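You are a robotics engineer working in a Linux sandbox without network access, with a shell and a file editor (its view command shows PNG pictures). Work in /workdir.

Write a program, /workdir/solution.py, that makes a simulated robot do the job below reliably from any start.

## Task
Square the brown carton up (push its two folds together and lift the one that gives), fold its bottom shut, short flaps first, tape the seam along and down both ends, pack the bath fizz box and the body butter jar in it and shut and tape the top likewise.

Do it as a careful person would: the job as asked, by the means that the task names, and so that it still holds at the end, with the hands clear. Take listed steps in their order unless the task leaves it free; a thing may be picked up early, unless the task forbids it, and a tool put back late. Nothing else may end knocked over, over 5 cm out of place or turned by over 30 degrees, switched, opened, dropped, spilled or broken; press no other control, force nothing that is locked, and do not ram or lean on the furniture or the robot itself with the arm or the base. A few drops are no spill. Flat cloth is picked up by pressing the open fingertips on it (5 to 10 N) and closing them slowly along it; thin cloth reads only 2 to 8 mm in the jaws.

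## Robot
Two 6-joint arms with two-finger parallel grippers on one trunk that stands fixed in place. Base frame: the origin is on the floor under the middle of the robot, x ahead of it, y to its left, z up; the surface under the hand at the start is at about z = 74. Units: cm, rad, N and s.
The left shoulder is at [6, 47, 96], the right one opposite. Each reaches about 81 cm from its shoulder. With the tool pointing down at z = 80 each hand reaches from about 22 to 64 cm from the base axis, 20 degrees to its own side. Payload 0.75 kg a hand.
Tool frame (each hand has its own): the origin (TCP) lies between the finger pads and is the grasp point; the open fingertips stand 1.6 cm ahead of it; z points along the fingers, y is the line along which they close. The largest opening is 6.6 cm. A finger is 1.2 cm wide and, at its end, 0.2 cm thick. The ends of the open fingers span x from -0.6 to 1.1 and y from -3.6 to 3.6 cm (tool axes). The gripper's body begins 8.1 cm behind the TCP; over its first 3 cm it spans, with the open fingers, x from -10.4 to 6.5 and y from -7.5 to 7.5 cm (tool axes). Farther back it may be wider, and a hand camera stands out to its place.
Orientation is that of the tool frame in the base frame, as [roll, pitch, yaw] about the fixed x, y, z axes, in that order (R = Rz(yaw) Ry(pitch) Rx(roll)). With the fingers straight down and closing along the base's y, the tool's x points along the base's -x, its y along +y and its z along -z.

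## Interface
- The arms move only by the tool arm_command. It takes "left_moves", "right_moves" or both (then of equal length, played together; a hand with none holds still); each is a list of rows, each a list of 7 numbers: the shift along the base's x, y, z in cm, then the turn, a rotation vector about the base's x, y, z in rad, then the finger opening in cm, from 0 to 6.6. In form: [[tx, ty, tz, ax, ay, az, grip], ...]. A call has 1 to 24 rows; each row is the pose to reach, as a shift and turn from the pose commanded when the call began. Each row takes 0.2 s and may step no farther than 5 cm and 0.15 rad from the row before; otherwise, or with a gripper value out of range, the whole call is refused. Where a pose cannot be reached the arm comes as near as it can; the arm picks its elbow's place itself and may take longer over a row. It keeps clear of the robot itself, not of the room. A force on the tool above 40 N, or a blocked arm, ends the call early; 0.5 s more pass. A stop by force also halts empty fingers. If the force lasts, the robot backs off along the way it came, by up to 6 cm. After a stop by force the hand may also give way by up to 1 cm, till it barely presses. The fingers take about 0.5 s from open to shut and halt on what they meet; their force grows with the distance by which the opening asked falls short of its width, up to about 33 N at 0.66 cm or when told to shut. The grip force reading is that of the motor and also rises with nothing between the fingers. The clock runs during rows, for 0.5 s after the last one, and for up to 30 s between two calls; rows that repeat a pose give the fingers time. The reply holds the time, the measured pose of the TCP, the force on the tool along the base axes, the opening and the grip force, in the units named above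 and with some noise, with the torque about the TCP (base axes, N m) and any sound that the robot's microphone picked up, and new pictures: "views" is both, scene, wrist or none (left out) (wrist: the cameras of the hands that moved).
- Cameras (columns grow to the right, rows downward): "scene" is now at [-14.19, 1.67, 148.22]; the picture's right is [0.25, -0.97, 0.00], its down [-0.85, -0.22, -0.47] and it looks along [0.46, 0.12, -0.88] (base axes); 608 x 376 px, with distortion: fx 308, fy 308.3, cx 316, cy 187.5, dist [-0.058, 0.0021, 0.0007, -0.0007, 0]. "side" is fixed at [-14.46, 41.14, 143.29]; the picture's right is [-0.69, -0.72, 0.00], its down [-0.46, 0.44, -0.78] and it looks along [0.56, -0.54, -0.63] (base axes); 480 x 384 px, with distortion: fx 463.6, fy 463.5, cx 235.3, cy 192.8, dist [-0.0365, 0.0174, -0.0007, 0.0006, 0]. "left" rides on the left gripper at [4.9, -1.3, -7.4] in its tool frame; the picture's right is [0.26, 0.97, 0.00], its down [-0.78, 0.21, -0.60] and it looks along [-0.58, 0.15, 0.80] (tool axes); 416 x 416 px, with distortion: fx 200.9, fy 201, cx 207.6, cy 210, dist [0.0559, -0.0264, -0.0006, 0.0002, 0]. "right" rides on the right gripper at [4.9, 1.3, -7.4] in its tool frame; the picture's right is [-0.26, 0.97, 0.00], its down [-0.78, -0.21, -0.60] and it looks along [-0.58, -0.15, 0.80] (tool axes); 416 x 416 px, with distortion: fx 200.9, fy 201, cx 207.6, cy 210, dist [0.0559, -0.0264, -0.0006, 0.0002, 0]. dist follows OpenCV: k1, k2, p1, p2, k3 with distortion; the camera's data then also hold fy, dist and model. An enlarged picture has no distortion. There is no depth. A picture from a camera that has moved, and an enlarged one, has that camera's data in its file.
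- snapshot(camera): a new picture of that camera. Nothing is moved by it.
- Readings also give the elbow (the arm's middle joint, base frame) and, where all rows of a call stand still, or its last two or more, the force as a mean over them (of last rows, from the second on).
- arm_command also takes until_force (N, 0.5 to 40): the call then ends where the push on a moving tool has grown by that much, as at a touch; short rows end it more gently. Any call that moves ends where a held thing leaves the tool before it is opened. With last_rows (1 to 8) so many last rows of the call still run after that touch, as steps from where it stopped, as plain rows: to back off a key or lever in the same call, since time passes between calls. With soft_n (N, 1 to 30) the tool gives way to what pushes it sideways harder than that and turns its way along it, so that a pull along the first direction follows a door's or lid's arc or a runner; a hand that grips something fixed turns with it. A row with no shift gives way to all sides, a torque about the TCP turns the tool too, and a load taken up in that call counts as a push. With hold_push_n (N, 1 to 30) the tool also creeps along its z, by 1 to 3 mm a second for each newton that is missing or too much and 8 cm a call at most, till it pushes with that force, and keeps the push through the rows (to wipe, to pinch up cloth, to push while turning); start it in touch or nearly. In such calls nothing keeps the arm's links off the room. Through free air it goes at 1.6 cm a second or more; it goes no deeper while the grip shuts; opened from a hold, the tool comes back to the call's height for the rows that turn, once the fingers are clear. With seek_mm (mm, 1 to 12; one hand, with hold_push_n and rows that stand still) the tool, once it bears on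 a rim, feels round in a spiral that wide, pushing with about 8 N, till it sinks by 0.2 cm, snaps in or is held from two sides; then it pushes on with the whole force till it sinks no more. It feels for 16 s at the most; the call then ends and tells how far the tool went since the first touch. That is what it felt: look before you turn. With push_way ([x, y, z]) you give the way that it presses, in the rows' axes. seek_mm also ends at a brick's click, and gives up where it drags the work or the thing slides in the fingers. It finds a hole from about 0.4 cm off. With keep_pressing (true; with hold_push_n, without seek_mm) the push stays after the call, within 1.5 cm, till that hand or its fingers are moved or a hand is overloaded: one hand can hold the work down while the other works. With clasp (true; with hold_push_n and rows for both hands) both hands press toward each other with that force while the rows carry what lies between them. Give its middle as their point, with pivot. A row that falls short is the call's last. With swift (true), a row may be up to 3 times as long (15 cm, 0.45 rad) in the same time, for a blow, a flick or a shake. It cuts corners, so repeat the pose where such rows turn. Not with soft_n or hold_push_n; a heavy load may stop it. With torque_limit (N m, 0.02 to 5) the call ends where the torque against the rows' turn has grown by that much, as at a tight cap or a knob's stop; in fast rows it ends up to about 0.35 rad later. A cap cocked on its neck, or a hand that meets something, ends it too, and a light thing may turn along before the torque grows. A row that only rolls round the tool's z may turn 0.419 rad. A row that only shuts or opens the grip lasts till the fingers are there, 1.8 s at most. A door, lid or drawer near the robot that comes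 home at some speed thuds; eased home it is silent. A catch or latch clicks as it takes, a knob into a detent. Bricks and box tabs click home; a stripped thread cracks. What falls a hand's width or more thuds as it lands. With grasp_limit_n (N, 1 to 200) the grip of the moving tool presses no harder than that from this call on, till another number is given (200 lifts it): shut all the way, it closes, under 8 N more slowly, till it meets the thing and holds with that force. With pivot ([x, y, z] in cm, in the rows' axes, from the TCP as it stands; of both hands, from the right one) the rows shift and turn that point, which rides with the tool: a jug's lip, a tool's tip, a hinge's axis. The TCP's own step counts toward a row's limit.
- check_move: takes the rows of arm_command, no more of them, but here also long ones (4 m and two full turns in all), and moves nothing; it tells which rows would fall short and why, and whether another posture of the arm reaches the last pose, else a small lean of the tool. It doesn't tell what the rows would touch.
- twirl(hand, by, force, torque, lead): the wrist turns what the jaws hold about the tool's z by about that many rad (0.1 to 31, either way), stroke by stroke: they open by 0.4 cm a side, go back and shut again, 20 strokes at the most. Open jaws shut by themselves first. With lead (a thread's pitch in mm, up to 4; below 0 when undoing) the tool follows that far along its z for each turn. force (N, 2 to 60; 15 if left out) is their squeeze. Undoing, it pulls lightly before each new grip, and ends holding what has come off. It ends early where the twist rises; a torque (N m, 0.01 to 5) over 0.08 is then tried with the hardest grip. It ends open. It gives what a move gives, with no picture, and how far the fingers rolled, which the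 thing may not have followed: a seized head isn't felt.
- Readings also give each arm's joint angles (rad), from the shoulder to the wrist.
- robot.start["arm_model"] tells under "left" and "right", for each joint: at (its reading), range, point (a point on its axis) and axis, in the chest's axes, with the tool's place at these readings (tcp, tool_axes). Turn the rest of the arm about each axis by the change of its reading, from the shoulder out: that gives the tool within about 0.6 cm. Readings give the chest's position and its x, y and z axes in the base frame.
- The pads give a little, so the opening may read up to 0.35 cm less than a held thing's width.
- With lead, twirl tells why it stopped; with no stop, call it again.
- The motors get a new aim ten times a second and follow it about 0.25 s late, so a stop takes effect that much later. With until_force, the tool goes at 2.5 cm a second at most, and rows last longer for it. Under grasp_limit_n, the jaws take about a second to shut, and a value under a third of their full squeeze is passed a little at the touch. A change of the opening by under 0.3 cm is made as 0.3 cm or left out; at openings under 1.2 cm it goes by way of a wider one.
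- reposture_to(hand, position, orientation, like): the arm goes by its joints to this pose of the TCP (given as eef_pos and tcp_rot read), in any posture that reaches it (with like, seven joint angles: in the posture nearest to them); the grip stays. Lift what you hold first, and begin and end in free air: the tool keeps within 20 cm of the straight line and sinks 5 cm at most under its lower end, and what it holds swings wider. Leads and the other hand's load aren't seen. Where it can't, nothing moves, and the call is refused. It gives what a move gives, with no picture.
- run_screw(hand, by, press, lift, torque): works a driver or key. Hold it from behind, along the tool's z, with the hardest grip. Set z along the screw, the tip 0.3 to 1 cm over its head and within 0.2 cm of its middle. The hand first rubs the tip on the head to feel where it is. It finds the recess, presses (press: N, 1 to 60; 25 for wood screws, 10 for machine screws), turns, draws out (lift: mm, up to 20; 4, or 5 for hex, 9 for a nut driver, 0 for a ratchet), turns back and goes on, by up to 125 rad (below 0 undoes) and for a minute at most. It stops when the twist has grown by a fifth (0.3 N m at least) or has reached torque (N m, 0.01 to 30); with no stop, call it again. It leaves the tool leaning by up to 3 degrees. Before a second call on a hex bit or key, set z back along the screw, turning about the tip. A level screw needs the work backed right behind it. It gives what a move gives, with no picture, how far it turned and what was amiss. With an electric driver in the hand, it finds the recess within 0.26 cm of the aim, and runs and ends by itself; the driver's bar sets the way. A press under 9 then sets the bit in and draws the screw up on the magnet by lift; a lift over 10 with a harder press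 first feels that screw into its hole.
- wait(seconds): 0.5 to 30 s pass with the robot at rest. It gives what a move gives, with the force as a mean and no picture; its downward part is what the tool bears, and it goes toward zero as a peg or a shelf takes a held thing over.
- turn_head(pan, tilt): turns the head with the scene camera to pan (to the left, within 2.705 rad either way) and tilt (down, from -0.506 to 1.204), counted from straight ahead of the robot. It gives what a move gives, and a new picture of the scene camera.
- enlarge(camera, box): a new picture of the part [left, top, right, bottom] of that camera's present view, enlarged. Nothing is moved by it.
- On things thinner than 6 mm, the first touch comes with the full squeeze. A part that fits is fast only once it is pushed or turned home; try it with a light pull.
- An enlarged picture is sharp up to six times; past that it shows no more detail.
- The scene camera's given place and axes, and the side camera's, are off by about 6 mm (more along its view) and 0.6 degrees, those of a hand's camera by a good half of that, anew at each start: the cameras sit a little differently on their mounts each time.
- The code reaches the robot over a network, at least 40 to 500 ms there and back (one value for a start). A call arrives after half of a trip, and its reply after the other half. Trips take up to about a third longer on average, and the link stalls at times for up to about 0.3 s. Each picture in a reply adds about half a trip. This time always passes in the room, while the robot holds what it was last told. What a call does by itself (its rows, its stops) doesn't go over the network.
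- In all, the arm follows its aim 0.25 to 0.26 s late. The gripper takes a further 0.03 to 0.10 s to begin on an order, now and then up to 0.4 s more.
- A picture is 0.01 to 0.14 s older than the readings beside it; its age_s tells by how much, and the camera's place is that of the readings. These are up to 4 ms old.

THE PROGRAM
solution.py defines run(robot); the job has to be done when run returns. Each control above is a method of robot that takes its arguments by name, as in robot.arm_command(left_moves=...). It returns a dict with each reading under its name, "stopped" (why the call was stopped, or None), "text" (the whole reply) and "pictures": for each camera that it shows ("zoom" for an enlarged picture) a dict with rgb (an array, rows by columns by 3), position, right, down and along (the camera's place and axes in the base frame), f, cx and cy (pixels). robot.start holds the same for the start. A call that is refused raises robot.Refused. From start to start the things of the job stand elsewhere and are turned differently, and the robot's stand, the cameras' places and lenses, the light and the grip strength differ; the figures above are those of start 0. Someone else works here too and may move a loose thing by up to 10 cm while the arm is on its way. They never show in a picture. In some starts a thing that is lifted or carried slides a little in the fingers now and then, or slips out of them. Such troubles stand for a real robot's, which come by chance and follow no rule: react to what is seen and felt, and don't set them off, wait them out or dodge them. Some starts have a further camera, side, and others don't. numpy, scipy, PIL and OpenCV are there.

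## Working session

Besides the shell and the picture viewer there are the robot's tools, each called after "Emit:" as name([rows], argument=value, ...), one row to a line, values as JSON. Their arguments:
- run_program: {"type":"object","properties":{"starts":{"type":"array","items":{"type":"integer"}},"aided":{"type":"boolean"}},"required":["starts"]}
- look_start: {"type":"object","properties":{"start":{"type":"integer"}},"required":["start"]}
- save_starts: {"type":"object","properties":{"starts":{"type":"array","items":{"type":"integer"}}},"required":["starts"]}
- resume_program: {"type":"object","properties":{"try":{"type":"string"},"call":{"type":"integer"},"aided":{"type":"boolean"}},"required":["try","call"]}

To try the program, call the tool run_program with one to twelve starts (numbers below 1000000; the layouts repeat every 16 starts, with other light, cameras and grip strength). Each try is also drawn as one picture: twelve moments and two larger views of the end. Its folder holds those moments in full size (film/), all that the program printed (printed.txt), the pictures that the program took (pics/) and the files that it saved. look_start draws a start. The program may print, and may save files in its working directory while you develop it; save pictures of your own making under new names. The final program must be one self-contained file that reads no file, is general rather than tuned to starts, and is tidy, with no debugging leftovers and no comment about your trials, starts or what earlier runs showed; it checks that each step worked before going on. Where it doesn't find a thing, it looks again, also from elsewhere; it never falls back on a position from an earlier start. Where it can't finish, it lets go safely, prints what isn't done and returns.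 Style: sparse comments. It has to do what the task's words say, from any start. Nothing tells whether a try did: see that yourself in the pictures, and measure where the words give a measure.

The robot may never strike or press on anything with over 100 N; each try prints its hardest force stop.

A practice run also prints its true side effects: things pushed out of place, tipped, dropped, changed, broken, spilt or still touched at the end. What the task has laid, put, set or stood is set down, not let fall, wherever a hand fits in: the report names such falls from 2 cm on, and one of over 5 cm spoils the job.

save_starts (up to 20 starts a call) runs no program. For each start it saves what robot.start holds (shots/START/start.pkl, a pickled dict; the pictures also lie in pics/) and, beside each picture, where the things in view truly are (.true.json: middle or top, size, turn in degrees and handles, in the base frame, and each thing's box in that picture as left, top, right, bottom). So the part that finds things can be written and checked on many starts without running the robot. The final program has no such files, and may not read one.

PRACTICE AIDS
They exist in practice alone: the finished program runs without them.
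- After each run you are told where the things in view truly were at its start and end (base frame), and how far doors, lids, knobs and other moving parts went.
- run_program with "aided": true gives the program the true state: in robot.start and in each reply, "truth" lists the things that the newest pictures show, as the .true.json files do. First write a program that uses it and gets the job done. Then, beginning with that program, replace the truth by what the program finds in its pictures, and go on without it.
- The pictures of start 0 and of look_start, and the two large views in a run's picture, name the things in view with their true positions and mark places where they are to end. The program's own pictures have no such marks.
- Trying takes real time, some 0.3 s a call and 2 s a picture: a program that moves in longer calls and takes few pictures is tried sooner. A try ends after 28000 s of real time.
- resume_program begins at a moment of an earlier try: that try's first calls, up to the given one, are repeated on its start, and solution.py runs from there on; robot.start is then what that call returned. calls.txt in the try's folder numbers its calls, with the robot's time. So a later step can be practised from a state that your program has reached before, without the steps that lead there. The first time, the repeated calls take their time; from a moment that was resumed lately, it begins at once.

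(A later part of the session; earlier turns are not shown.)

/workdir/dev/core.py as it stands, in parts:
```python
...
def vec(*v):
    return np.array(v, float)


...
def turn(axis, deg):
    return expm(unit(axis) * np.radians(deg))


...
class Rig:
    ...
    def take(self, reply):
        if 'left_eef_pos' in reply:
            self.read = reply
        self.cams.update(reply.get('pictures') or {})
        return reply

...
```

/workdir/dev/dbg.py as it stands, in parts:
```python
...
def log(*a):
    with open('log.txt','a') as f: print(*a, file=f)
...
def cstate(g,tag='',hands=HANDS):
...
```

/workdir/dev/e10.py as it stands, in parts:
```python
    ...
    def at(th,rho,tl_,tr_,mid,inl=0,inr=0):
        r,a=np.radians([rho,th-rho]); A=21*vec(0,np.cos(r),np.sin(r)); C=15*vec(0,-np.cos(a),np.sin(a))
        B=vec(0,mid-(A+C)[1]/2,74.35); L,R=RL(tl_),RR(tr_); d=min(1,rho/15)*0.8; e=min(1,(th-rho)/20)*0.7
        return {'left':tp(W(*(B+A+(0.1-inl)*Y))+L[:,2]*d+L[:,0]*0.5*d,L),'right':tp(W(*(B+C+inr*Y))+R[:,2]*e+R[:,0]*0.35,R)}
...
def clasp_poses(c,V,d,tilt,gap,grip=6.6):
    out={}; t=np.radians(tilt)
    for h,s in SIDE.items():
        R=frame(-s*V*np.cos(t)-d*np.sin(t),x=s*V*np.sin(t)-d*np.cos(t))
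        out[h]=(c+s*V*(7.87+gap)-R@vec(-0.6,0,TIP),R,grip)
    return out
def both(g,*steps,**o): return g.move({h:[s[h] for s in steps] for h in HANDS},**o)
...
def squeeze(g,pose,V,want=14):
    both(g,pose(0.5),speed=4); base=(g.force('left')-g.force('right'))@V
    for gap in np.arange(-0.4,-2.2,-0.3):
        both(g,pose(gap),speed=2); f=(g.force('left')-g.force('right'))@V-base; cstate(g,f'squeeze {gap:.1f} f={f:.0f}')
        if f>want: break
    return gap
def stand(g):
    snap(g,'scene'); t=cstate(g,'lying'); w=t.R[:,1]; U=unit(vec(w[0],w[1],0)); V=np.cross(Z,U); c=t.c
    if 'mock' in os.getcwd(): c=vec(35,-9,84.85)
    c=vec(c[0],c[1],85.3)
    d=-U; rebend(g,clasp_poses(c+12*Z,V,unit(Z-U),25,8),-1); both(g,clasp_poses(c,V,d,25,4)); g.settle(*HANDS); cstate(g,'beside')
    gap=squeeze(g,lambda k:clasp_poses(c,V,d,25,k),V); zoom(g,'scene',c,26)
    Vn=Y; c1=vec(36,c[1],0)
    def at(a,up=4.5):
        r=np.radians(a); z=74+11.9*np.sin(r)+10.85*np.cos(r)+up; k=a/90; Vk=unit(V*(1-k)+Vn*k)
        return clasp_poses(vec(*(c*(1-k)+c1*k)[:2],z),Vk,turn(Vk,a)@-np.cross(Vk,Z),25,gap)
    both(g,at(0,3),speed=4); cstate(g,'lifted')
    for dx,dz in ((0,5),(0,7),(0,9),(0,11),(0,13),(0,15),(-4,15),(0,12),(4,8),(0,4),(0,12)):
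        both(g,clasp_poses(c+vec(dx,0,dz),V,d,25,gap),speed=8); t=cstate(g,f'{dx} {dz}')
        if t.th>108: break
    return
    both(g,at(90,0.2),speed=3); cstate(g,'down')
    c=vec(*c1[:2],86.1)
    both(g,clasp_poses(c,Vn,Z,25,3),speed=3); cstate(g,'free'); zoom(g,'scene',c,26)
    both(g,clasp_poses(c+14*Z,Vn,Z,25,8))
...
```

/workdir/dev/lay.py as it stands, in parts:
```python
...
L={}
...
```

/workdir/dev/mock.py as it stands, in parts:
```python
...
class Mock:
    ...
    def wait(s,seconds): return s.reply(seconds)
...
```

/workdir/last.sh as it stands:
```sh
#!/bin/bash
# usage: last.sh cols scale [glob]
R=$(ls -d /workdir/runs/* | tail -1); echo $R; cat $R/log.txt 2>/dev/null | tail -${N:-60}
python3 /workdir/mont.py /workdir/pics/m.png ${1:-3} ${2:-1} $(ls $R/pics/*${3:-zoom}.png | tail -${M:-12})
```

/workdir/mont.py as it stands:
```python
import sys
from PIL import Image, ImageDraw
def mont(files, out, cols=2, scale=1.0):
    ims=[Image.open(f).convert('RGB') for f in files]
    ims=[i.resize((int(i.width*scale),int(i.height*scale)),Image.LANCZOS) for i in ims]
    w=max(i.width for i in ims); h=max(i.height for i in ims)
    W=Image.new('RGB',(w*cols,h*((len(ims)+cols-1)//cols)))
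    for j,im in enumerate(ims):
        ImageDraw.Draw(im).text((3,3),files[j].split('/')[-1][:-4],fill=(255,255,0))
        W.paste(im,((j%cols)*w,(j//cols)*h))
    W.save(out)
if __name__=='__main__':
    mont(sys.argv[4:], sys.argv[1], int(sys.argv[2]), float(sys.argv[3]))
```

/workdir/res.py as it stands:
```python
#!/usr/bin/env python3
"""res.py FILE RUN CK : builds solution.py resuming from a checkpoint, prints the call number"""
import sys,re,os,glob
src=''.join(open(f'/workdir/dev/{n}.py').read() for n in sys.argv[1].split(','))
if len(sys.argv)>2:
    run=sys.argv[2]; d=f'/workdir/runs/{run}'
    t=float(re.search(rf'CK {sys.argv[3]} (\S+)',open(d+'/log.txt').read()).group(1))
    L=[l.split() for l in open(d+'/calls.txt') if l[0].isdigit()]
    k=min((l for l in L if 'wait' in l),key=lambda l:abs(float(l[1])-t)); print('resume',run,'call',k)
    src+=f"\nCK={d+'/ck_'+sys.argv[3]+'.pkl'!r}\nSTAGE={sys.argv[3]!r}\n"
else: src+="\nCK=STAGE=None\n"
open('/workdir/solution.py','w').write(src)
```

```bash
cd /workdir; N=16 ./last.sh 3 1 | sed 's/B\[.*T\[[^]]*\]//'
```

```text
/workdir/runs/021_start44
squeeze -0.7 f=7 t=64 c=35.5,-6.7,84.8 e1=0.00,-0.08,-1.00 top=1.00,0.07,-0.00 th=86  | l 35.5,1.1,85.2 e=0.2,0.2,-0.1 F=-4,10,8 | r 36.6,-14.2,85.1 e=0.4,-0.3,-0.2 F=-5,-9,7 
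squeeze -1.0 f=14 t=64 c=35.6,-6.7,84.8 e1=0.00,-0.02,-1.00 top=1.00,0.07,-0.00 th=89  | l 35.6,0.8,85.3 e=0.3,0.2,-0.0 F=-6,14,10 | r 36.6,-14.1,85.1 e=0.4,-0.5,-0.2 F=-7,-12,7 
lifted t=66 c=35.1,-6.6,86.7 e1=-0.00,-0.00,-1.00 top=1.00,0.05,-0.00 th=91  | l 35.2,1.0,86.8 e=-0.1,0.4,-1.0 F=5,-1,-12 | r 36.1,-13.9,87.1 e=-0.1,-0.3,-0.7 F=4,-1,-13 
0 5 t=67 c=35.1,-6.6,89.1 e1=-0.00,0.00,-1.00 top=1.00,0.05,-0.00 th=92  | l 35.2,1.0,89.2 e=-0.1,0.4,-1.1 F=6,-2,-13 | r 36.1,-13.9,89.6 e=-0.1,-0.3,-0.7 F=6,-2,-13 
0 7 t=68 c=35.1,-6.6,91.2 e1=-0.00,-0.00,-1.00 top=1.00,0.05,-0.00 th=92  | l 35.2,1.0,91.2 e=-0.0,0.4,-1.0 F=5,-4,-11 | r 36.2,-13.9,91.7 e=-0.1,-0.3,-0.6 F=6,-1,-12 
0 9 t=69 c=35.1,-6.6,93.1 e1=-0.00,0.00,-1.00 top=1.00,0.05,-0.00 th=92  | l 35.3,1.0,93.2 e=0.0,0.4,-1.1 F=4,-3,-11 | r 36.2,-14.0,93.6 e=-0.0,-0.3,-0.7 F=7,-2,-11 
0 11 t=70 c=35.1,-6.6,95.2 e1=-0.00,0.00,-1.00 top=1.00,0.05,-0.00 th=92  | l 35.3,1.0,95.2 e=0.0,0.4,-1.1 F=4,-3,-10 | r 36.2,-13.9,95.6 e=0.0,-0.3,-0.7 F=7,-2,-11 
0 13 t=71 c=35.3,-6.6,97.3 e1=-0.00,0.01,-1.00 top=1.00,0.06,-0.00 th=93  | l 35.4,1.0,97.2 e=0.1,0.4,-1.1 F=-2,9,-10 | r 36.4,-14.0,97.8 e=0.2,-0.3,-0.5 F=-2,-9,-10 
0 15 t=72 c=35.4,-6.7,99.3 e1=-0.00,0.01,-1.00 top=1.00,0.05,0.00 th=94  | l 35.6,1.0,99.2 e=0.3,0.4,-1.0 F=-2,11,-11 | r 36.6,-14.1,99.9 e=0.3,-0.4,-0.4 F=-2,-11,-10 
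-4 15 t=74 c=31.4,-6.6,99.4 e1=0.00,-0.00,-1.00 top=1.00,0.04,0.00 th=92  | l 31.6,1.0,99.5 e=0.4,0.5,-0.8 F=7,-5,-7 | r 32.5,-14.0,99.8 e=0.3,-0.4,-0.5 F=8,-1,-10 
0 12 t=75 c=35.4,-6.6,96.8 e1=0.01,-0.01,-1.00 top=1.00,0.04,0.01 th=91  | l 35.6,1.0,96.9 e=0.3,0.4,-0.4 F=-7,13,5 | r 36.4,-14.1,97.1 e=0.2,-0.4,-0.2 F=-8,-8,5 
4 8 t=76 c=39.3,-6.6,92.8 e1=0.00,-0.01,-1.00 top=1.00,0.05,0.00 th=90  | l 39.5,1.0,92.9 e=0.2,0.4,-0.4 F=-8,10,6 | r 40.4,-14.0,93.1 e=0.2,-0.4,-0.2 F=-8,-7,5 
0 4 t=78 c=35.3,-6.6,88.7 e1=0.00,-0.01,-1.00 top=1.00,0.05,0.00 th=90  | l 35.4,1.0,88.9 e=0.1,0.4,-0.4 F=3,-0,4 | r 36.3,-13.9,89.1 e=0.1,-0.3,-0.2 F=5,-1,5 
0 12 t=80 c=35.2,-6.7,96.3 e1=-0.01,0.00,-1.00 top=1.00,0.05,-0.01 th=92  | l 35.4,1.0,96.3 e=0.1,0.4,-1.0 F=4,-0,-10 | r 36.4,-14.0,96.7 e=0.1,-0.4,-0.6 F=4,-5,-11 
standing t=80 c=35.2,-6.7,96.3 e1=-0.01,0.00,-1.00 top=1.00,0.05,-0.01 th=92  | l 35.4,1.0,96.3 e=0.1,0.4,-1.0 F=4,-0,-10 | r 36.4,-14.0,96.7 e=0.1,-0.4,-0.6 F=4,-5,-11 
CK standing 81.1
```

```bash
cd /workdir; python3 - <<'E'
s=open('/workdir/dev/e10.py').read()
a=s.index("    for dx,dz in"); b=s.index("    return\n    both(g,at(90,0.2)")
s=s[:a]+'''    gap=-1.35; both(g,at(10),at(20),at(28),speed=8); cstate(g,'28')
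    for k in range(3):
        g.take(g.robot.wait(seconds=5)); cstate(g,'wait')
    gap=-0.9
    for a in (28,36,42,50,58,66,74,82,90):
        both(g,at(a),speed=8); t=cstate(g,f'{a}')
        if t.th>108: break
'''+s[b:]
open('/workdir/dev/e10.py','w').write(s)
E
./res.py core,dbg,e10 019_start44 lying; python3 dev/mock.py 12
```

```text
resume 019_start44 call ['28', '47.9', 's', 'wait']
calls 61 clock 98
left qmin [ 0.46  0.1   1.36 -1.4  -1.35 -1.55] qmax [1.02 0.78 2.31 0.73 1.36 0.93]
right qmin [ 0.1  -0.01  1.21 -1.58 -1.59 -2.68] qmax [1.04 0.69 2.55 1.64 1.61 0.94]
```

Emit:
resume_program(try="019_start44", call=28, aided=true)

```text
start 44: the program ran to its end; ended at 92 s after 24 calls; force stops 0; side effects: order carton is still touched; order carton back is still touched; order carton right bottom is still touched; picture: runs/022_start44/film.png
truly, at the start (base frame, cm): brown carton middle [34.7, -1.9, 74.2], turned -87.0 degrees; bath fizz box middle [46.5, 24.7, 77.4], turned -86.0 degrees; brown carton inside top [31.0, -2.1, 81.8], turned -87.0 degrees; body butter jar middle [37.4, 24.5, 77.6], turned -89.0 degrees; brown carton left wall middle [34.6, 1.1, 74.8], turned to 2.0 degrees (shut 90.0, open 0.0); order board middle [41.7, 24.6, 74.4], turned -89.0 degrees; brown carton left top flap middle [42.3, 1.5, 74.8], turned to 0.0 degrees (shut 90.0, open 0.0); brown carton left bottom flap middle [26.9, 0.6, 74.8], turned to 0.0 degrees (shut 90.0, open 0.0); brown carton front top flap middle [42.9, -1.5, 74.2], turned to 0.0 degrees (shut 90.0, open 0.0); brown carton front bottom flap middle [26.6, -2.4, 74.2], turned to 0.0 degrees (shut 90.0, open 0.0); brown carton back wall middle [35.6, -16.9, 75.1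], turned to 178.0 degrees (shut 90.0, open 0.0); brown carton back top flap middle [43.7, -16.5, 75.1], turned to 0.0 degrees (shut 90.0, open 0.0); brown carton back bottom flap middle [27.4, -17.4, 75.1], turned to 0.0 degrees (shut 90.0, open 0.0); brown carton right wall middle [35.7, -19.9, 74.4], turned to 2.0 degrees (shut 90.0, open 0.0); brown carton right top flap middle [43.5, -19.5, 74.4], turned to -0.0 degrees (shut 90.0, open 0.0); brown carton right bottom flap middle [28.0, -20.3, 74.4], turned to -0.0 degrees (shut 90.0, open 0.0)
truly, at the end (base frame, cm): brown carton middle [30.3, 1.0, 88.6], turned 170.0 degrees; bath fizz box middle [46.5, 24.7, 77.4], turned -86.0 degrees; brown carton inside top [27.6, -7.0, 89.3], turned 170.0 degrees; body butter jar middle [37.4, 24.5, 77.6], turned -89.0 degrees; brown carton back wall middle [33.5, -13.8, 90.8], turned to 71.9 degrees (shut 90.0, open 0.0); brown carton back top flap middle [40.7, -12.8, 87.1], turned to 0.0 degrees (shut 90.0, open 0.0); brown carton front top flap middle [37.5, 2.0, 84.8], turned to 0.1 degrees (shut 90.0, open 0.0); brown carton back bottom flap middle [26.3, -14.8, 94.6], turned to 0.0 degrees (shut 90.0, open 0.0); brown carton left wall middle [36.9, -7.2, 99.1], turned to 108.2 degrees (shut 90.0, open 0.0); brown carton left top flap middle [43.7, -6.3, 95.6], turned to 0.0 degrees (shut 90.0, open 0.0); brown carton left bottom flap middle [30.1, -8.1, 102.7], turned to 0.0 degrees (shut 90.0, open 0.0); brown carton front bottom flap middle [23.2, 0.1, 92.3], turned to -0.0 degrees (shut 90.0, open 0.0); brown carton right wall middle [26.9, -5.6, 80.3], turned to 108.2 degrees (shut 90.0, open 0.0); brown carton right top flap middle [33.8, -4.6, 76.9],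 turned to 1.9 degrees (shut 90.0, open 0.0); brown carton right bottom flap middle [20.1, -6.5, 83.9], turned to 1.3 degrees (shut 90.0, open 0.0); order board middle [41.7, 24.6, 74.4], turned -89.0 degrees
truly, parts that move: brown carton left wall turns from 90 (shut) to 0 (open) degrees: 2 at the start, 2 to 108.5 on the way, 108.2 at the end; brown carton left top flap turns from 90 (shut) to 0 (open) degrees: 0 at the start, 0 to 0 on the way, 0 at the end; brown carton left bottom flap turns from 90 (shut) to 0 (open) degrees: 0 at the start, 0 to 0 on the way, 0 at the end; brown carton front top flap turns from 90 (shut) to 0 (open) degrees: 0 at the start, 0 to 0.1 on the way, 0.1 at the end; brown carton front bottom flap turns from 90 (shut) to 0 (open) degrees: 0 at the start, 0 to 0 on the way, -0 at the end; brown carton back wall turns from 90 (shut) to 0 (open) degrees: 178 at the start, 71.5 to 178 on the way, 71.9 at the end; brown carton back top flap turns from 90 (shut) to 0 (open) degrees: 0 at the start, 0 to 0 on the way, 0 at the end; brown carton back bottom flap turns from 90 (shut) to 0 (open) degrees: 0 at the start, 0 to 0 on the way, 0 at the end
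```

```bash
cd /workdir; N=17 ./last.sh 3 1 | sed 's/B\[.*T\[[^]]*\]//'
```

```text
/workdir/runs/022_start44
beside t=60 c=35.2,-6.6,84.5 e1=0.02,-0.24,-0.97 top=1.00,0.06,0.00 th=76  | l 34.8,5.7,85.1 e=-0.2,0.1,-0.2 F=3,-3,2 | r 36.4,-18.7,85.2 e=-0.1,-0.0,-0.1 F=4,3,4 
squeeze -0.4 f=5 t=63 c=35.5,-6.7,84.7 e1=0.01,-0.14,-0.99 top=1.00,0.07,0.00 th=82  | l 35.4,1.3,85.1 e=0.1,0.2,-0.2 F=-4,9,8 | r 36.5,-14.4,85.1 e=0.3,-0.2,-0.2 F=-5,-8,9 
squeeze -0.7 f=5 t=64 c=35.5,-6.7,84.8 e1=0.00,-0.05,-1.00 top=1.00,0.07,0.00 th=87  | l 35.5,1.0,85.1 e=0.2,0.2,-0.1 F=-4,9,8 | r 36.5,-14.1,85.2 e=0.3,-0.2,-0.1 F=-5,-8,8 
squeeze -1.0 f=12 t=64 c=35.5,-6.7,84.8 e1=0.00,-0.01,-1.00 top=1.00,0.07,-0.00 th=89  | l 35.6,0.9,85.2 e=0.3,0.3,-0.1 F=-6,13,10 | r 36.5,-14.0,85.2 e=0.3,-0.4,-0.1 F=-7,-11,8 
squeeze -1.3 f=23 t=65 c=35.8,-6.7,84.8 e1=0.00,-0.01,-1.00 top=1.00,0.07,-0.00 th=90  | l 35.8,0.8,85.1 e=0.5,0.5,-0.1 F=-7,19,11 | r 36.9,-14.0,85.1 e=0.7,-0.7,-0.2 F=-6,-15,10 
lifted t=67 c=35.4,-6.6,86.5 e1=-0.01,0.01,-1.00 top=1.00,0.06,-0.01 th=93  | l 35.5,1.0,86.5 e=0.1,0.7,-1.3 F=2,0,-13 | r 36.4,-13.8,87.1 e=0.2,-0.5,-0.8 F=6,-6,-14 
28 t=69 c=35.7,-6.5,92.6 e1=-0.47,-0.02,-0.88 top=0.88,-0.02,-0.47 th=92  | l 36.3,1.1,92.0 e=0.7,0.9,-1.3 F=-3,10,-10 | r 36.7,-14.1,92.7 e=0.4,-0.8,-0.6 F=-2,-11,-10 
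wait t=75 c=35.7,-6.5,92.6 e1=-0.48,-0.02,-0.88 top=0.88,-0.03,-0.48 th=92  | l 36.4,1.1,92.0 e=0.7,0.9,-1.3 F=-2,12,-10 | r 36.7,-14.1,92.8 e=0.4,-0.8,-0.6 F=-3,-12,-10 
wait t=80 c=35.7,-6.5,92.6 e1=-0.48,-0.02,-0.88 top=0.88,-0.03,-0.48 th=92  | l 36.4,1.1,92.0 e=0.7,0.9,-1.3 F=-2,13,-10 | r 36.7,-14.1,92.8 e=0.4,-0.8,-0.6 F=-3,-10,-10 
wait t=86 c=35.7,-6.5,92.6 e1=-0.48,-0.02,-0.88 top=0.88,-0.03,-0.48 th=92  | l 36.4,1.1,92.0 e=0.7,0.9,-1.3 F=-1,12,-11 | r 36.7,-14.1,92.8 e=0.4,-0.8,-0.6 F=-4,-11,-10 
28 t=87 c=35.2,-6.4,92.9 e1=-0.47,-0.03,-0.88 top=0.88,-0.02,-0.47 th=90  | l 35.9,1.3,92.5 e=0.3,0.6,-0.8 F=8,-6,-8 | r 36.1,-14.0,92.9 e=-0.1,-0.3,-0.5 F=8,3,-8 
36 t=88 c=35.4,-6.4,93.6 e1=-0.60,-0.04,-0.80 top=0.80,-0.02,-0.60 th=90  | l 36.0,1.2,93.0 e=0.3,0.6,-0.9 F=-2,6,-9 | r 36.4,-14.2,93.4 e=0.1,-0.4,-0.5 F=-2,-6,-10 
42 t=89 c=35.1,-6.6,91.8 e1=-0.70,-0.04,-0.71 top=0.70,-0.20,-0.68 th=103  | l 36.1,1.2,93.3 e=0.4,0.5,-0.8 F=0,4,-10 | r 36.4,-14.1,93.7 e=0.2,-0.3,-0.5 F=-1,-5,-9 
50 t=90 c=30.7,-6.6,91.3 e1=-0.46,-0.06,-0.89 top=0.89,-0.06,-0.46 th=107  | l 35.9,0.9,93.6 e=0.1,0.3,-0.6 F=0,1,-9 | r 36.2,-14.0,93.8 e=0.0,-0.2,-0.3 F=-1,-2,-8 
58 t=91 c=32.0,-6.4,89.7 e1=-0.47,0.08,-0.88 top=0.88,0.12,-0.46 th=108  | l 36.0,1.0,93.4 e=0.2,0.3,-0.5 F=-7,8,3 | r 36.3,-14.1,93.3 e=0.1,-0.3,-0.5 F=-9,-5,2 
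standing t=91 c=32.0,-6.4,89.7 e1=-0.47,0.08,-0.88 top=0.88,0.12,-0.46 th=108  | l 36.0,1.0,93.4 e=0.2,0.3,-0.5 F=-7,8,3 | r 36.3,-14.1,93.3 e=0.1,-0.3,-0.5 F=-9,-5,2 
CK standing 92.2
```

```bash
cd /workdir; python3 - <<'E'
s=open('/workdir/dev/e10.py').read()
a=s.index("    gap=-1.35; both"); b=s.index("    return\n    both(g,at(90,0.2)")
s=s[:a]+'''    gap=-1.2
    for dx,dy,dz,a in ((0,0,10,0),(-8,0,12,0),(0,0,10,0),(8,0,10,0),(0,-9,10,0),(0,5,10,0),(0,0,14,0),(0,0,14,-12),(0,0,14,-24),(0,0,14,0),(0,0,14,15),(0,0,14,30),(0,0,14,36),(0,0,14,42),(0,0,14,48),(0,0,14,54)):
        both(g,clasp_poses(c+vec(dx,dy,dz),V,turn(V,a)@d,25,gap),speed=8); t=cstate(g,f'{dx} {dy} {dz} {a}')
        if t.th>102: break
'''+s[b:]
open('/workdir/dev/e10.py','w').write(s)
E
./res.py core,dbg,e10 019_start44 lying; python3 dev/mock.py 12;  python3 -c "
import sys; sys.path.insert(0,'dev')
from lay import L
for n in range(16):
    c=L[n]['brown carton']; b=L[n].get('order board',{}); print(n,c['centre'],c['yaw'],b.get('centre'),b.get('yaw'),L[n].get('red tape gun',{}).get('centre'))
"
```

```text
resume 019_start44 call ['28', '47.9', 's', 'wait']
calls 64 clock 96
left qmin [ 0.46  0.1   1.36 -0.91 -1.35 -1.88] qmax [1.22 0.78 2.31 0.73 1.36 0.35]
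right qmin [ 0.09 -0.05  1.21 -1.46 -1.59 -2.68] qmax [1.04 0.69 2.76 1.64 1.61 0.94]
0 [34.3, -10.8, 74.2] -63.0 [41.3, 22.3, 74.4] -88.0 [41.0, -48.0, 76.9]
1 [36.9, 3.9, 74.2] 2.0 [42.1, 30.5, 74.4] -105.0 None
2 [33.7, -7.3, 74.2] -97.0 [40.7, 19.0, 74.4] -87.0 [41.0, -48.0, 76.9]
3 [36.4, -13.0, 74.2] -90.0 [40.0, 18.5, 74.4] -90.0 [41.0, -48.0, 76.9]
4 [31.4, -13.0, 74.2] -90.0 [35.0, 18.5, 74.4] -90.0 NoneTraceback (most recent call last):
  File "<string>", line 5, in <module>
    c=L[n]['brown carton']; b=L[n].get('order board',{}); print(n,c['centre'],c['yaw'],b.get('centre'),b.get('yaw'),L[n].get('red tape gun',{}).get('centre'))
      ~~~~^^^^^^^^^^^^^^^^
KeyError: 'brown carton'
```

Emit:
resume_program(try="019_start44", call=28, aided=true)

```text
start 44: the program ran to its end; ended at 90 s after 29 calls; force stops 0; side effects: order carton is still touched; order carton back is still touched; picture: runs/023_start44/film.png
truly, at the start (base frame, cm): brown carton middle [34.7, -1.9, 74.2], turned -87.0 degrees; bath fizz box middle [46.5, 24.7, 77.4], turned -86.0 degrees; brown carton inside top [31.0, -2.1, 81.8], turned -87.0 degrees; body butter jar middle [37.4, 24.5, 77.6], turned -89.0 degrees; brown carton left wall middle [34.6, 1.1, 74.8], turned to 2.0 degrees (shut 90.0, open 0.0); order board middle [41.7, 24.6, 74.4], turned -89.0 degrees; brown carton left top flap middle [42.3, 1.5, 74.8], turned to 0.0 degrees (shut 90.0, open 0.0); brown carton left bottom flap middle [26.9, 0.6, 74.8], turned to 0.0 degrees (shut 90.0, open 0.0); brown carton front top flap middle [42.9, -1.5, 74.2], turned to 0.0 degrees (shut 90.0, open 0.0); brown carton front bottom flap middle [26.6, -2.4, 74.2], turned to 0.0 degrees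 (shut 90.0, open 0.0); brown carton back wall middle [35.6, -16.9, 75.1], turned to 178.0 degrees (shut 90.0, open 0.0); brown carton back top flap middle [43.7, -16.5, 75.1], turned to 0.0 degrees (shut 90.0, open 0.0); brown carton back bottom flap middle [27.4, -17.4, 75.1], turned to 0.0 degrees (shut 90.0, open 0.0); brown carton right wall middle [35.7, -19.9, 74.4], turned to 2.0 degrees (shut 90.0, open 0.0); brown carton right top flap middle [43.5, -19.5, 74.4], turned to -0.0 degrees (shut 90.0, open 0.0); brown carton right bottom flap middle [28.0, -20.3, 74.4], turned to -0.0 degrees (shut 90.0, open 0.0)
truly, at the end (base frame, cm): brown carton middle [33.2, 0.4, 93.9], turned -179.0 degrees; bath fizz box middle [46.5, 24.7, 77.4], turned -86.0 degrees; brown carton inside top [29.7, -6.7, 97.2], turned -179.0 degrees; body butter jar middle [37.4, 24.5, 77.6], turned -89.0 degrees; brown carton back wall middle [35.2, -13.9, 99.1], turned to 70.3 degrees (shut 90.0, open 0.0); brown carton front bottom flap middle [27.3, 1.5, 99.5], turned to -0.0 degrees (shut 90.0, open 0.0); brown carton back top flap middle [41.1, -15.1, 93.6], turned to 0.0 degrees (shut 90.0, open 0.0); brown carton back bottom flap middle [29.4, -12.8, 104.6], turned to 0.0 degrees (shut 90.0, open 0.0); brown carton front top flap middle [39.0, -0.8, 88.4], turned to -0.0 degrees (shut 90.0, open 0.0); brown carton left wall middle [41.5, -6.7, 104.3], turned to 109.7 degrees (shut 90.0, open 0.0); brown carton left bottom flap middle [36.0, -5.6, 109.5], turned to 0.0 degrees (shut 90.0, open 0.0); brown carton left top flap middle [47.1, -7.8, 99.0], turned to 0.0 degrees (shut 90.0, open 0.0); brown carton right wall middle [26.9, -6.9, 88.8], turned to 109.7 degrees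 (shut 90.0, open 0.0); brown carton right bottom flap middle [21.3, -5.8, 94.0], turned to 0.2 degrees (shut 90.0, open 0.0); brown carton right top flap middle [32.5, -8.0, 83.5], turned to 0.5 degrees (shut 90.0, open 0.0); order board middle [41.7, 24.6, 74.4], turned -89.0 degrees
truly, parts that move: brown carton left wall turns from 90 (shut) to 0 (open) degrees: 2 at the start, 2 to 109.7 on the way, 109.7 at the end; brown carton left top flap turns from 90 (shut) to 0 (open) degrees: 0 at the start, 0 to 0 on the way, 0 at the end; brown carton left bottom flap turns from 90 (shut) to 0 (open) degrees: 0 at the start, 0 to 0 on the way, 0 at the end; brown carton front top flap turns from 90 (shut) to 0 (open) degrees: 0 at the start, 0 to 0 on the way, -0 at the end; brown carton front bottom flap turns from 90 (shut) to 0 (open) degrees: 0 at the start, 0 to 0 on the way, -0 at the end; brown carton back wall turns from 90 (shut) to 0 (open) degrees: 178 at the start, 70.3 to 178 on the way, 70.3 at the end; brown carton back top flap turns from 90 (shut) to 0 (open) degrees: 0 at the start, 0 to 0 on the way, 0 at the end; brown carton back bottom flap turns from 90 (shut) to 0 (open) degrees: 0 at the start, 0 to 0 on the way, 0 at the end
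```

```bash
cd /workdir; N=19 ./last.sh 3 1 | sed 's/B\[.*T\[[^]]*\]//'
```

```text
/workdir/runs/023_start44
squeeze -1.0 f=12 t=64 c=35.5,-6.7,84.8 e1=0.00,-0.02,-1.00 top=1.00,0.07,-0.00 th=89  | l 35.5,0.8,85.3 e=0.2,0.3,-0.0 F=-6,13,8 | r 36.5,-14.1,85.2 e=0.3,-0.4,-0.1 F=-6,-9,8 
squeeze -1.3 f=24 t=65 c=35.8,-6.8,84.8 e1=0.00,-0.01,-1.00 top=1.00,0.07,-0.00 th=90  | l 35.8,0.8,85.2 e=0.4,0.5,-0.1 F=-7,19,11 | r 36.8,-14.1,85.1 e=0.6,-0.7,-0.2 F=-7,-15,9 
lifted t=67 c=35.4,-6.7,86.6 e1=-0.01,0.01,-1.00 top=1.00,0.06,-0.01 th=93  | l 35.4,0.9,86.7 e=0.1,0.6,-1.2 F=5,-0,-14 | r 36.3,-13.9,87.1 e=0.1,-0.6,-0.7 F=6,-5,-13 
0 0 10 0 t=68 c=35.4,-6.7,94.1 e1=-0.01,0.00,-1.00 top=1.00,0.05,-0.01 th=92  | l 35.6,0.9,94.3 e=0.3,0.6,-1.0 F=5,-5,-11 | r 36.3,-14.0,94.6 e=0.1,-0.5,-0.7 F=6,-1,-10 
-8 0 12 0 t=70 c=27.7,-6.6,96.3 e1=0.00,0.00,-1.00 top=1.00,0.05,0.00 th=92  | l 27.8,1.0,96.6 e=0.5,0.6,-0.7 F=5,-2,-9 | r 28.6,-14.0,96.8 e=0.4,-0.5,-0.5 F=8,-4,-12 
0 0 10 0 t=72 c=35.6,-6.7,94.5 e1=-0.00,0.00,-1.00 top=1.00,0.05,-0.00 th=92  | l 35.7,0.9,94.7 e=0.3,0.5,-0.5 F=-8,16,4 | r 36.5,-14.0,95.0 e=0.3,-0.6,-0.3 F=-8,-10,6 
8 0 10 0 t=74 c=43.4,-6.7,94.5 e1=-0.01,-0.01,-1.00 top=1.00,0.05,-0.01 th=92  | l 43.6,0.9,94.6 e=0.3,0.5,-0.7 F=-9,13,4 | r 44.5,-14.1,94.8 e=0.3,-0.6,-0.4 F=-9,-9,4 
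0 -9 10 0 t=76 c=35.6,-15.5,94.5 e1=-0.01,0.00,-1.00 top=1.00,0.02,-0.01 th=94  | l 35.9,-7.9,94.5 e=0.6,0.7,-0.8 F=-6,19,3 | r 36.4,-22.9,95.2 e=0.1,-0.4,-0.1 F=9,-4,-9 
0 5 10 0 t=78 c=35.6,-1.7,94.5 e1=-0.00,-0.01,-1.00 top=1.00,0.08,-0.00 th=90  | l 35.5,5.9,94.8 e=0.2,0.5,-0.5 F=5,-2,-10 | r 36.7,-9.1,94.9 e=0.5,-0.6,-0.4 F=-7,-14,3 
0 0 14 0 t=80 c=35.5,-6.7,98.4 e1=-0.00,-0.01,-1.00 top=1.00,0.03,-0.00 th=90  | l 35.8,1.0,98.9 e=0.5,0.6,-0.4 F=-2,10,-9 | r 36.4,-14.1,98.7 e=0.2,-0.6,-0.6 F=8,-1,-10 
0 0 14 -12 t=81 c=35.6,-6.8,98.5 e1=0.21,0.01,-0.98 top=0.98,0.05,0.21 th=90  | l 35.7,0.8,99.1 e=0.4,0.4,-0.3 F=-3,8,5 | r 36.4,-14.1,98.9 e=0.3,-0.7,-0.5 F=-7,-9,4 
0 0 14 -24 t=82 c=35.8,-6.7,98.6 e1=0.40,0.03,-0.92 top=0.91,0.06,0.40 th=91  | l 35.6,0.9,99.2 e=0.4,0.5,-0.4 F=-8,14,5 | r 36.5,-14.0,99.3 e=0.3,-0.5,-0.2 F=-7,-9,6 
0 0 14 0 t=84 c=35.5,-6.7,98.1 e1=-0.01,0.00,-1.00 top=1.00,0.04,-0.01 th=92  | l 35.7,1.0,98.3 e=0.4,0.6,-1.0 F=0,6,-11 | r 36.4,-14.0,98.6 e=0.2,-0.6,-0.7 F=2,-8,-10 
0 0 14 15 t=85 c=35.4,-6.6,98.3 e1=-0.26,-0.01,-0.97 top=0.97,0.02,-0.26 th=93  | l 35.8,1.0,98.1 e=0.6,0.6,-1.0 F=-1,9,-10 | r 36.6,-14.1,98.6 e=0.4,-0.7,-0.5 F=-1,-10,-10 
0 0 14 30 t=86 c=35.3,-6.6,98.3 e1=-0.50,-0.04,-0.86 top=0.86,-0.01,-0.50 th=92  | l 35.8,1.1,97.9 e=0.6,0.7,-1.1 F=-2,11,-10 | r 36.6,-14.2,98.4 e=0.4,-0.8,-0.6 F=-1,-11,-10 
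0 0 14 36 t=87 c=35.2,-6.6,98.4 e1=-0.59,-0.04,-0.81 top=0.81,-0.02,-0.59 th=91  | l 35.8,1.1,97.9 e=0.6,0.7,-1.1 F=-2,12,-10 | r 36.5,-14.3,98.4 e=0.4,-0.8,-0.6 F=-1,-11,-10 
0 0 14 42 t=88 c=34.2,-6.8,96.5 e1=-0.69,-0.00,-0.73 top=0.72,-0.14,-0.68 th=109  | l 35.6,0.8,98.1 e=0.4,0.4,-0.8 F=-0,4,-9 | r 36.4,-14.1,98.4 e=0.3,-0.6,-0.5 F=-0,-5,-9 
standing t=88 c=34.2,-6.8,96.5 e1=-0.69,-0.00,-0.73 top=0.72,-0.14,-0.68 th=109  | l 35.6,0.8,98.1 e=0.4,0.4,-0.8 F=-0,4,-9 | r 36.4,-14.1,98.4 e=0.3,-0.6,-0.5 F=-0,-5,-9 
CK standing 89.4
```

```bash
cd /workdir; python3 - <<'E'
s=open('/workdir/dev/e10.py').read()
a=s.index("    both(g,at(0,3),speed=4)"); b=s.index("    return\n    both(g,at(90,0.2)")
s=s[:a]+'''    both(g,clasp_poses(c,V,d,25,0.3),speed=2); cstate(g,'let go')
    d=turn(V,55)@d; both(g,clasp_poses(c,V,d,25,1.5)); t=cstate(g,'rolled')
    gap=squeeze(g,lambda k:clasp_poses(c,V,d,25,k),V)
    for dx,dy,dz,a in ((0,0,3,0),(0,0,10,0),(0,0,10,15),(0,0,10,30),(0,0,10,36),(0,0,10,42),(0,0,10,48),(0,0,10,60),(0,0,10,75),(0,0,10,90)):
        both(g,clasp_poses(c+vec(dx,dy,dz),V,turn(V,a)@d,25,gap),speed=8); t=cstate(g,f'{dx} {dy} {dz} {a}'); log('    ',g.read['left_ft_torque'],g.read['right_ft_torque'])
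        if abs(t.th-90)>15: break
'''+s[b:]
open('/workdir/dev/e10.py','w').write(s)
E
./res.py core,dbg,e10 019_start44 lying; python3 dev/mock.py 12
```

```text
resume 019_start44 call ['28', '47.9', 's', 'wait']
calls 58 clock 83
left qmin [ 0.46  0.1   1.36 -0.65 -1.35 -1.55] qmax [1.02 0.78 2.31 0.73 1.36 0.35]
right qmin [ 0.1  -0.01  1.21 -1.46 -1.59 -2.68] qmax [1.04 0.69 2.55 1.64 1.61 0.94]
```

Emit:
resume_program(try="019_start44", call=28, aided=true)

```text
start 44: the program ran to its end; ended at 79 s after 25 calls; force stops 0; side effects: order carton is still touched; order carton back is still touched; order carton front bottom is still touched; picture: runs/024_start44/film.png
truly, at the start (base frame, cm): brown carton middle [34.7, -1.9, 74.2], turned -87.0 degrees; bath fizz box middle [46.5, 24.7, 77.4], turned -86.0 degrees; brown carton inside top [31.0, -2.1, 81.8], turned -87.0 degrees; body butter jar middle [37.4, 24.5, 77.6], turned -89.0 degrees; brown carton left wall middle [34.6, 1.1, 74.8], turned to 2.0 degrees (shut 90.0, open 0.0); order board middle [41.7, 24.6, 74.4], turned -89.0 degrees; brown carton left top flap middle [42.3, 1.5, 74.8], turned to 0.0 degrees (shut 90.0, open 0.0); brown carton left bottom flap middle [26.9, 0.6, 74.8], turned to 0.0 degrees (shut 90.0, open 0.0); brown carton front top flap middle [42.9, -1.5, 74.2], turned to 0.0 degrees (shut 90.0, open 0.0); brown carton front bottom flap middle [26.6, -2.4, 74.2], turned to 0.0 degrees (shut 90.0, open 0.0); brown carton back wall middle [35.6, -16.9, 75.1], turned to 178.0 degrees (shut 90.0, open 0.0); brown carton back top flap middle [43.7, -16.5, 75.1], turned to 0.0 degrees (shut 90.0, open 0.0); brown carton back bottom flap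 middle [27.4, -17.4, 75.1], turned to 0.0 degrees (shut 90.0, open 0.0); brown carton right wall middle [35.7, -19.9, 74.4], turned to 2.0 degrees (shut 90.0, open 0.0); brown carton right top flap middle [43.5, -19.5, 74.4], turned to -0.0 degrees (shut 90.0, open 0.0); brown carton right bottom flap middle [28.0, -20.3, 74.4], turned to -0.0 degrees (shut 90.0, open 0.0)
truly, at the end (base frame, cm): brown carton middle [37.4, 0.4, 90.6], turned -96.0 degrees; bath fizz box middle [46.5, 24.7, 77.4], turned -86.0 degrees; brown carton inside top [32.9, -6.5, 92.9], turned -96.0 degrees; body butter jar middle [37.4, 24.5, 77.6], turned -89.0 degrees; brown carton back wall middle [35.8, -13.5, 84.4], turned to 131.9 degrees (shut 90.0, open 0.0); brown carton front bottom flap middle [29.3, 1.3, 90.6], turned to 0.0 degrees (shut 90.0, open 0.0); brown carton back bottom flap middle [27.7, -12.6, 84.4], turned to 0.0 degrees (shut 90.0, open 0.0); brown carton back top flap middle [43.9, -14.4, 84.4], turned to 0.0 degrees (shut 90.0, open 0.0); brown carton front top flap middle [45.5, -0.5, 90.6], turned to -0.0 degrees (shut 90.0, open 0.0); brown carton left wall middle [36.9, -3.6, 97.7], turned to 48.1 degrees (shut 90.0, open 0.0); brown carton right wall middle [36.3, -9.6, 77.3], turned to 48.1 degrees (shut 90.0, open 0.0); brown carton left bottom flap middle [29.2, -2.7, 97.7], turned to 0.0 degrees (shut 90.0, open 0.0); brown carton right bottom flap middle [28.6, -8.7, 77.3], turned to 0.2 degrees (shut 90.0, open 0.0); brown carton right top flap middle [44.0, -10.4, 77.3], turned to 0.5 degrees (shut 90.0, open 0.0); brown carton left top flap middle [44.6, -4.5, 97.7], turned to 0.0 degrees (shut 90.0, open 0.0); order board middle [41.7, 24.6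, 74.4], turned -89.0 degrees
truly, parts that move: brown carton left wall turns from 90 (shut) to 0 (open) degrees: 2 at the start, 2 to 89.2 on the way, 48.1 at the end; brown carton left top flap turns from 90 (shut) to 0 (open) degrees: 0 at the start, 0 to 0 on the way, 0 at the end; brown carton left bottom flap turns from 90 (shut) to 0 (open) degrees: 0 at the start, 0 to 0 on the way, 0 at the end; brown carton front top flap turns from 90 (shut) to 0 (open) degrees: 0 at the start, 0 to 0 on the way, -0 at the end; brown carton front bottom flap turns from 90 (shut) to 0 (open) degrees: 0 at the start, 0 to 0 on the way, 0 at the end; brown carton back wall turns from 90 (shut) to 0 (open) degrees: 178 at the start, 90.8 to 178 on the way, 131.9 at the end; brown carton back top flap turns from 90 (shut) to 0 (open) degrees: 0 at the start, 0 to 0 on the way, 0 at the end; brown carton back bottom flap turns from 90 (shut) to 0 (open) degrees: 0 at the start, 0 to 0 on the way, 0 at the end
```

```bash
cd /workdir; N=28 ./last.sh 3 1 | sed 's/B\[.*T\[[^]]*\]//'
```

```text
/workdir/runs/024_start44
lying t=48 c=35.2,-6.6,84.5 e1=0.02,-0.24,-0.97 top=1.00,0.06,0.00 th=76  | l 34.9,4.5,94.6 e=0.2,0.0,0.1 F=11,-12,-0 | r 35.4,-20.2,76.9 e=-0.0,0.0,-0.1 F=7,5,-10 
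rebent t=56 c=35.2,-6.6,84.5 e1=0.02,-0.24,-0.97 top=1.00,0.06,0.00 th=76  | l 34.6,9.5,95.3 e=-0.0,0.1,0.0 F=7,-9,-6 | r 36.7,-22.6,95.8 e=-0.0,0.0,-0.0 F=10,3,-5 
beside t=60 c=35.2,-6.6,84.5 e1=0.02,-0.24,-0.97 top=1.00,0.06,0.00 th=76  | l 34.8,5.6,85.1 e=-0.2,0.0,-0.1 F=3,-3,4 | r 36.4,-18.7,85.2 e=-0.1,-0.1,-0.1 F=4,3,5 
squeeze -0.4 f=8 t=63 c=35.5,-6.8,84.7 e1=0.01,-0.17,-0.99 top=1.00,0.06,-0.00 th=80  | l 35.5,1.3,85.1 e=0.2,0.2,-0.2 F=-5,11,7 | r 36.5,-14.6,85.1 e=0.3,-0.3,-0.2 F=-5,-9,6 
squeeze -0.7 f=7 t=64 c=35.5,-6.7,84.8 e1=0.00,-0.08,-1.00 top=1.00,0.07,-0.00 th=86  | l 35.5,1.1,85.2 e=0.2,0.2,-0.1 F=-4,10,8 | r 36.6,-14.2,85.1 e=0.4,-0.3,-0.2 F=-5,-9,7 
squeeze -1.0 f=13 t=64 c=35.6,-6.8,84.8 e1=0.00,-0.02,-1.00 top=1.00,0.07,-0.00 th=89  | l 35.6,0.8,85.3 e=0.3,0.2,-0.0 F=-6,14,10 | r 36.6,-14.1,85.1 e=0.4,-0.5,-0.2 F=-6,-12,7 
squeeze -1.3 f=24 t=65 c=35.8,-6.8,84.8 e1=0.00,-0.02,-1.00 top=1.00,0.07,-0.00 th=89  | l 35.7,0.8,85.2 e=0.4,0.5,-0.1 F=-8,19,12 | r 36.9,-14.1,85.1 e=0.7,-0.7,-0.2 F=-6,-16,8 
let go t=67 c=35.4,-6.6,84.8 e1=0.00,-0.02,-1.00 top=1.00,0.06,-0.00 th=89  | l 35.0,2.1,84.8 e=-0.2,0.2,-0.5 F=5,-7,-12 | r 36.1,-15.0,85.0 e=-0.2,-0.1,-0.3 F=5,5,-2 
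rolled t=69 c=35.4,-6.6,84.8 e1=0.00,-0.02,-1.00 top=1.00,0.06,-0.00 th=89  | l 34.8,3.1,84.4 e=-0.1,0.0,-0.4 F=-2,2,-7 | r 36.0,-16.2,84.6 e=-0.1,-0.0,-0.3 F=-4,-0,-8 
squeeze -0.4 f=1 t=72 c=35.4,-6.4,84.8 e1=0.00,-0.04,-1.00 top=1.00,0.06,-0.00 th=88  | l 34.9,1.2,84.5 e=-0.1,0.1,-0.3 F=-6,9,5 | r 35.9,-14.3,84.7 e=-0.1,0.0,-0.2 F=-7,-6,5 
squeeze -0.7 f=10 t=72 c=35.4,-6.4,84.8 e1=0.00,-0.05,-1.00 top=1.00,0.06,-0.00 th=87  | l 35.0,1.2,84.3 e=-0.0,0.3,-0.6 F=-7,13,4 | r 36.1,-14.2,84.6 e=0.1,-0.3,-0.2 F=-7,-11,6 
squeeze -1.0 f=4 t=73 c=35.9,-6.1,86.1 e1=-0.00,-0.18,-0.98 top=1.00,-0.02,0.00 th=68  | l 35.1,0.9,84.3 e=0.0,0.3,-0.5 F=-6,10,5 | r 36.0,-13.8,84.6 e=0.0,-0.1,-0.2 F=-7,-8,5 
squeeze -1.3 f=4 t=74 c=36.1,-6.0,86.7 e1=-0.01,-0.22,-0.98 top=1.00,-0.05,0.00 th=61  | l 35.1,0.4,84.4 e=0.1,0.2,-0.5 F=-7,11,5 | r 35.9,-13.4,84.7 e=-0.1,-0.1,-0.2 F=-7,-7,6 
squeeze -1.6 f=4 t=75 c=36.3,-5.9,87.0 e1=-0.02,-0.25,-0.97 top=1.00,-0.07,-0.00 th=56  | l 35.1,0.2,84.4 e=-0.0,0.2,-0.5 F=-6,10,5 | r 35.9,-13.1,84.7 e=-0.0,-0.1,-0.2 F=-7,-8,4 
squeeze -1.9 f=3 t=76 c=36.6,-5.7,87.2 e1=-0.03,-0.28,-0.96 top=1.00,-0.10,-0.00 th=51  | l 35.1,-0.1,84.4 e=0.0,0.2,-0.5 F=-5,10,4 | r 35.9,-12.8,84.7 e=-0.0,-0.0,-0.2 F=-7,-7,4 
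squeeze -2.2 f=4 t=77 c=36.8,-5.6,87.4 e1=-0.04,-0.31,-0.95 top=0.99,-0.11,-0.00 th=47  | l 35.1,-0.5,84.3 e=0.0,0.2,-0.5 F=-6,11,4 | r 35.8,-12.5,84.7 e=-0.1,-0.1,-0.2 F=-7,-7,6 
0 0 3 0 t=78 c=36.6,-6.5,87.5 e1=-0.03,-0.29,-0.96 top=0.99,-0.11,-0.00 th=48  | l 34.9,-0.4,87.0 e=-0.2,0.2,-0.9 F=6,-7,-10 | r 35.5,-12.5,87.3 e=-0.3,-0.1,-0.5 F=10,3,-8 
     [-0.25, -0.05, -0.06] [0.32, -0.01, 0.12]
standing t=78 c=36.6,-6.5,87.5 e1=-0.03,-0.29,-0.96 top=0.99,-0.11,-0.00 th=48  | l 34.9,-0.4,87.0 e=-0.2,0.2,-0.9 F=6,-7,-10 | r 35.5,-12.5,87.3 e=-0.3,-0.1,-0.5 F=10,3,-8 
CK standing 79.2
```

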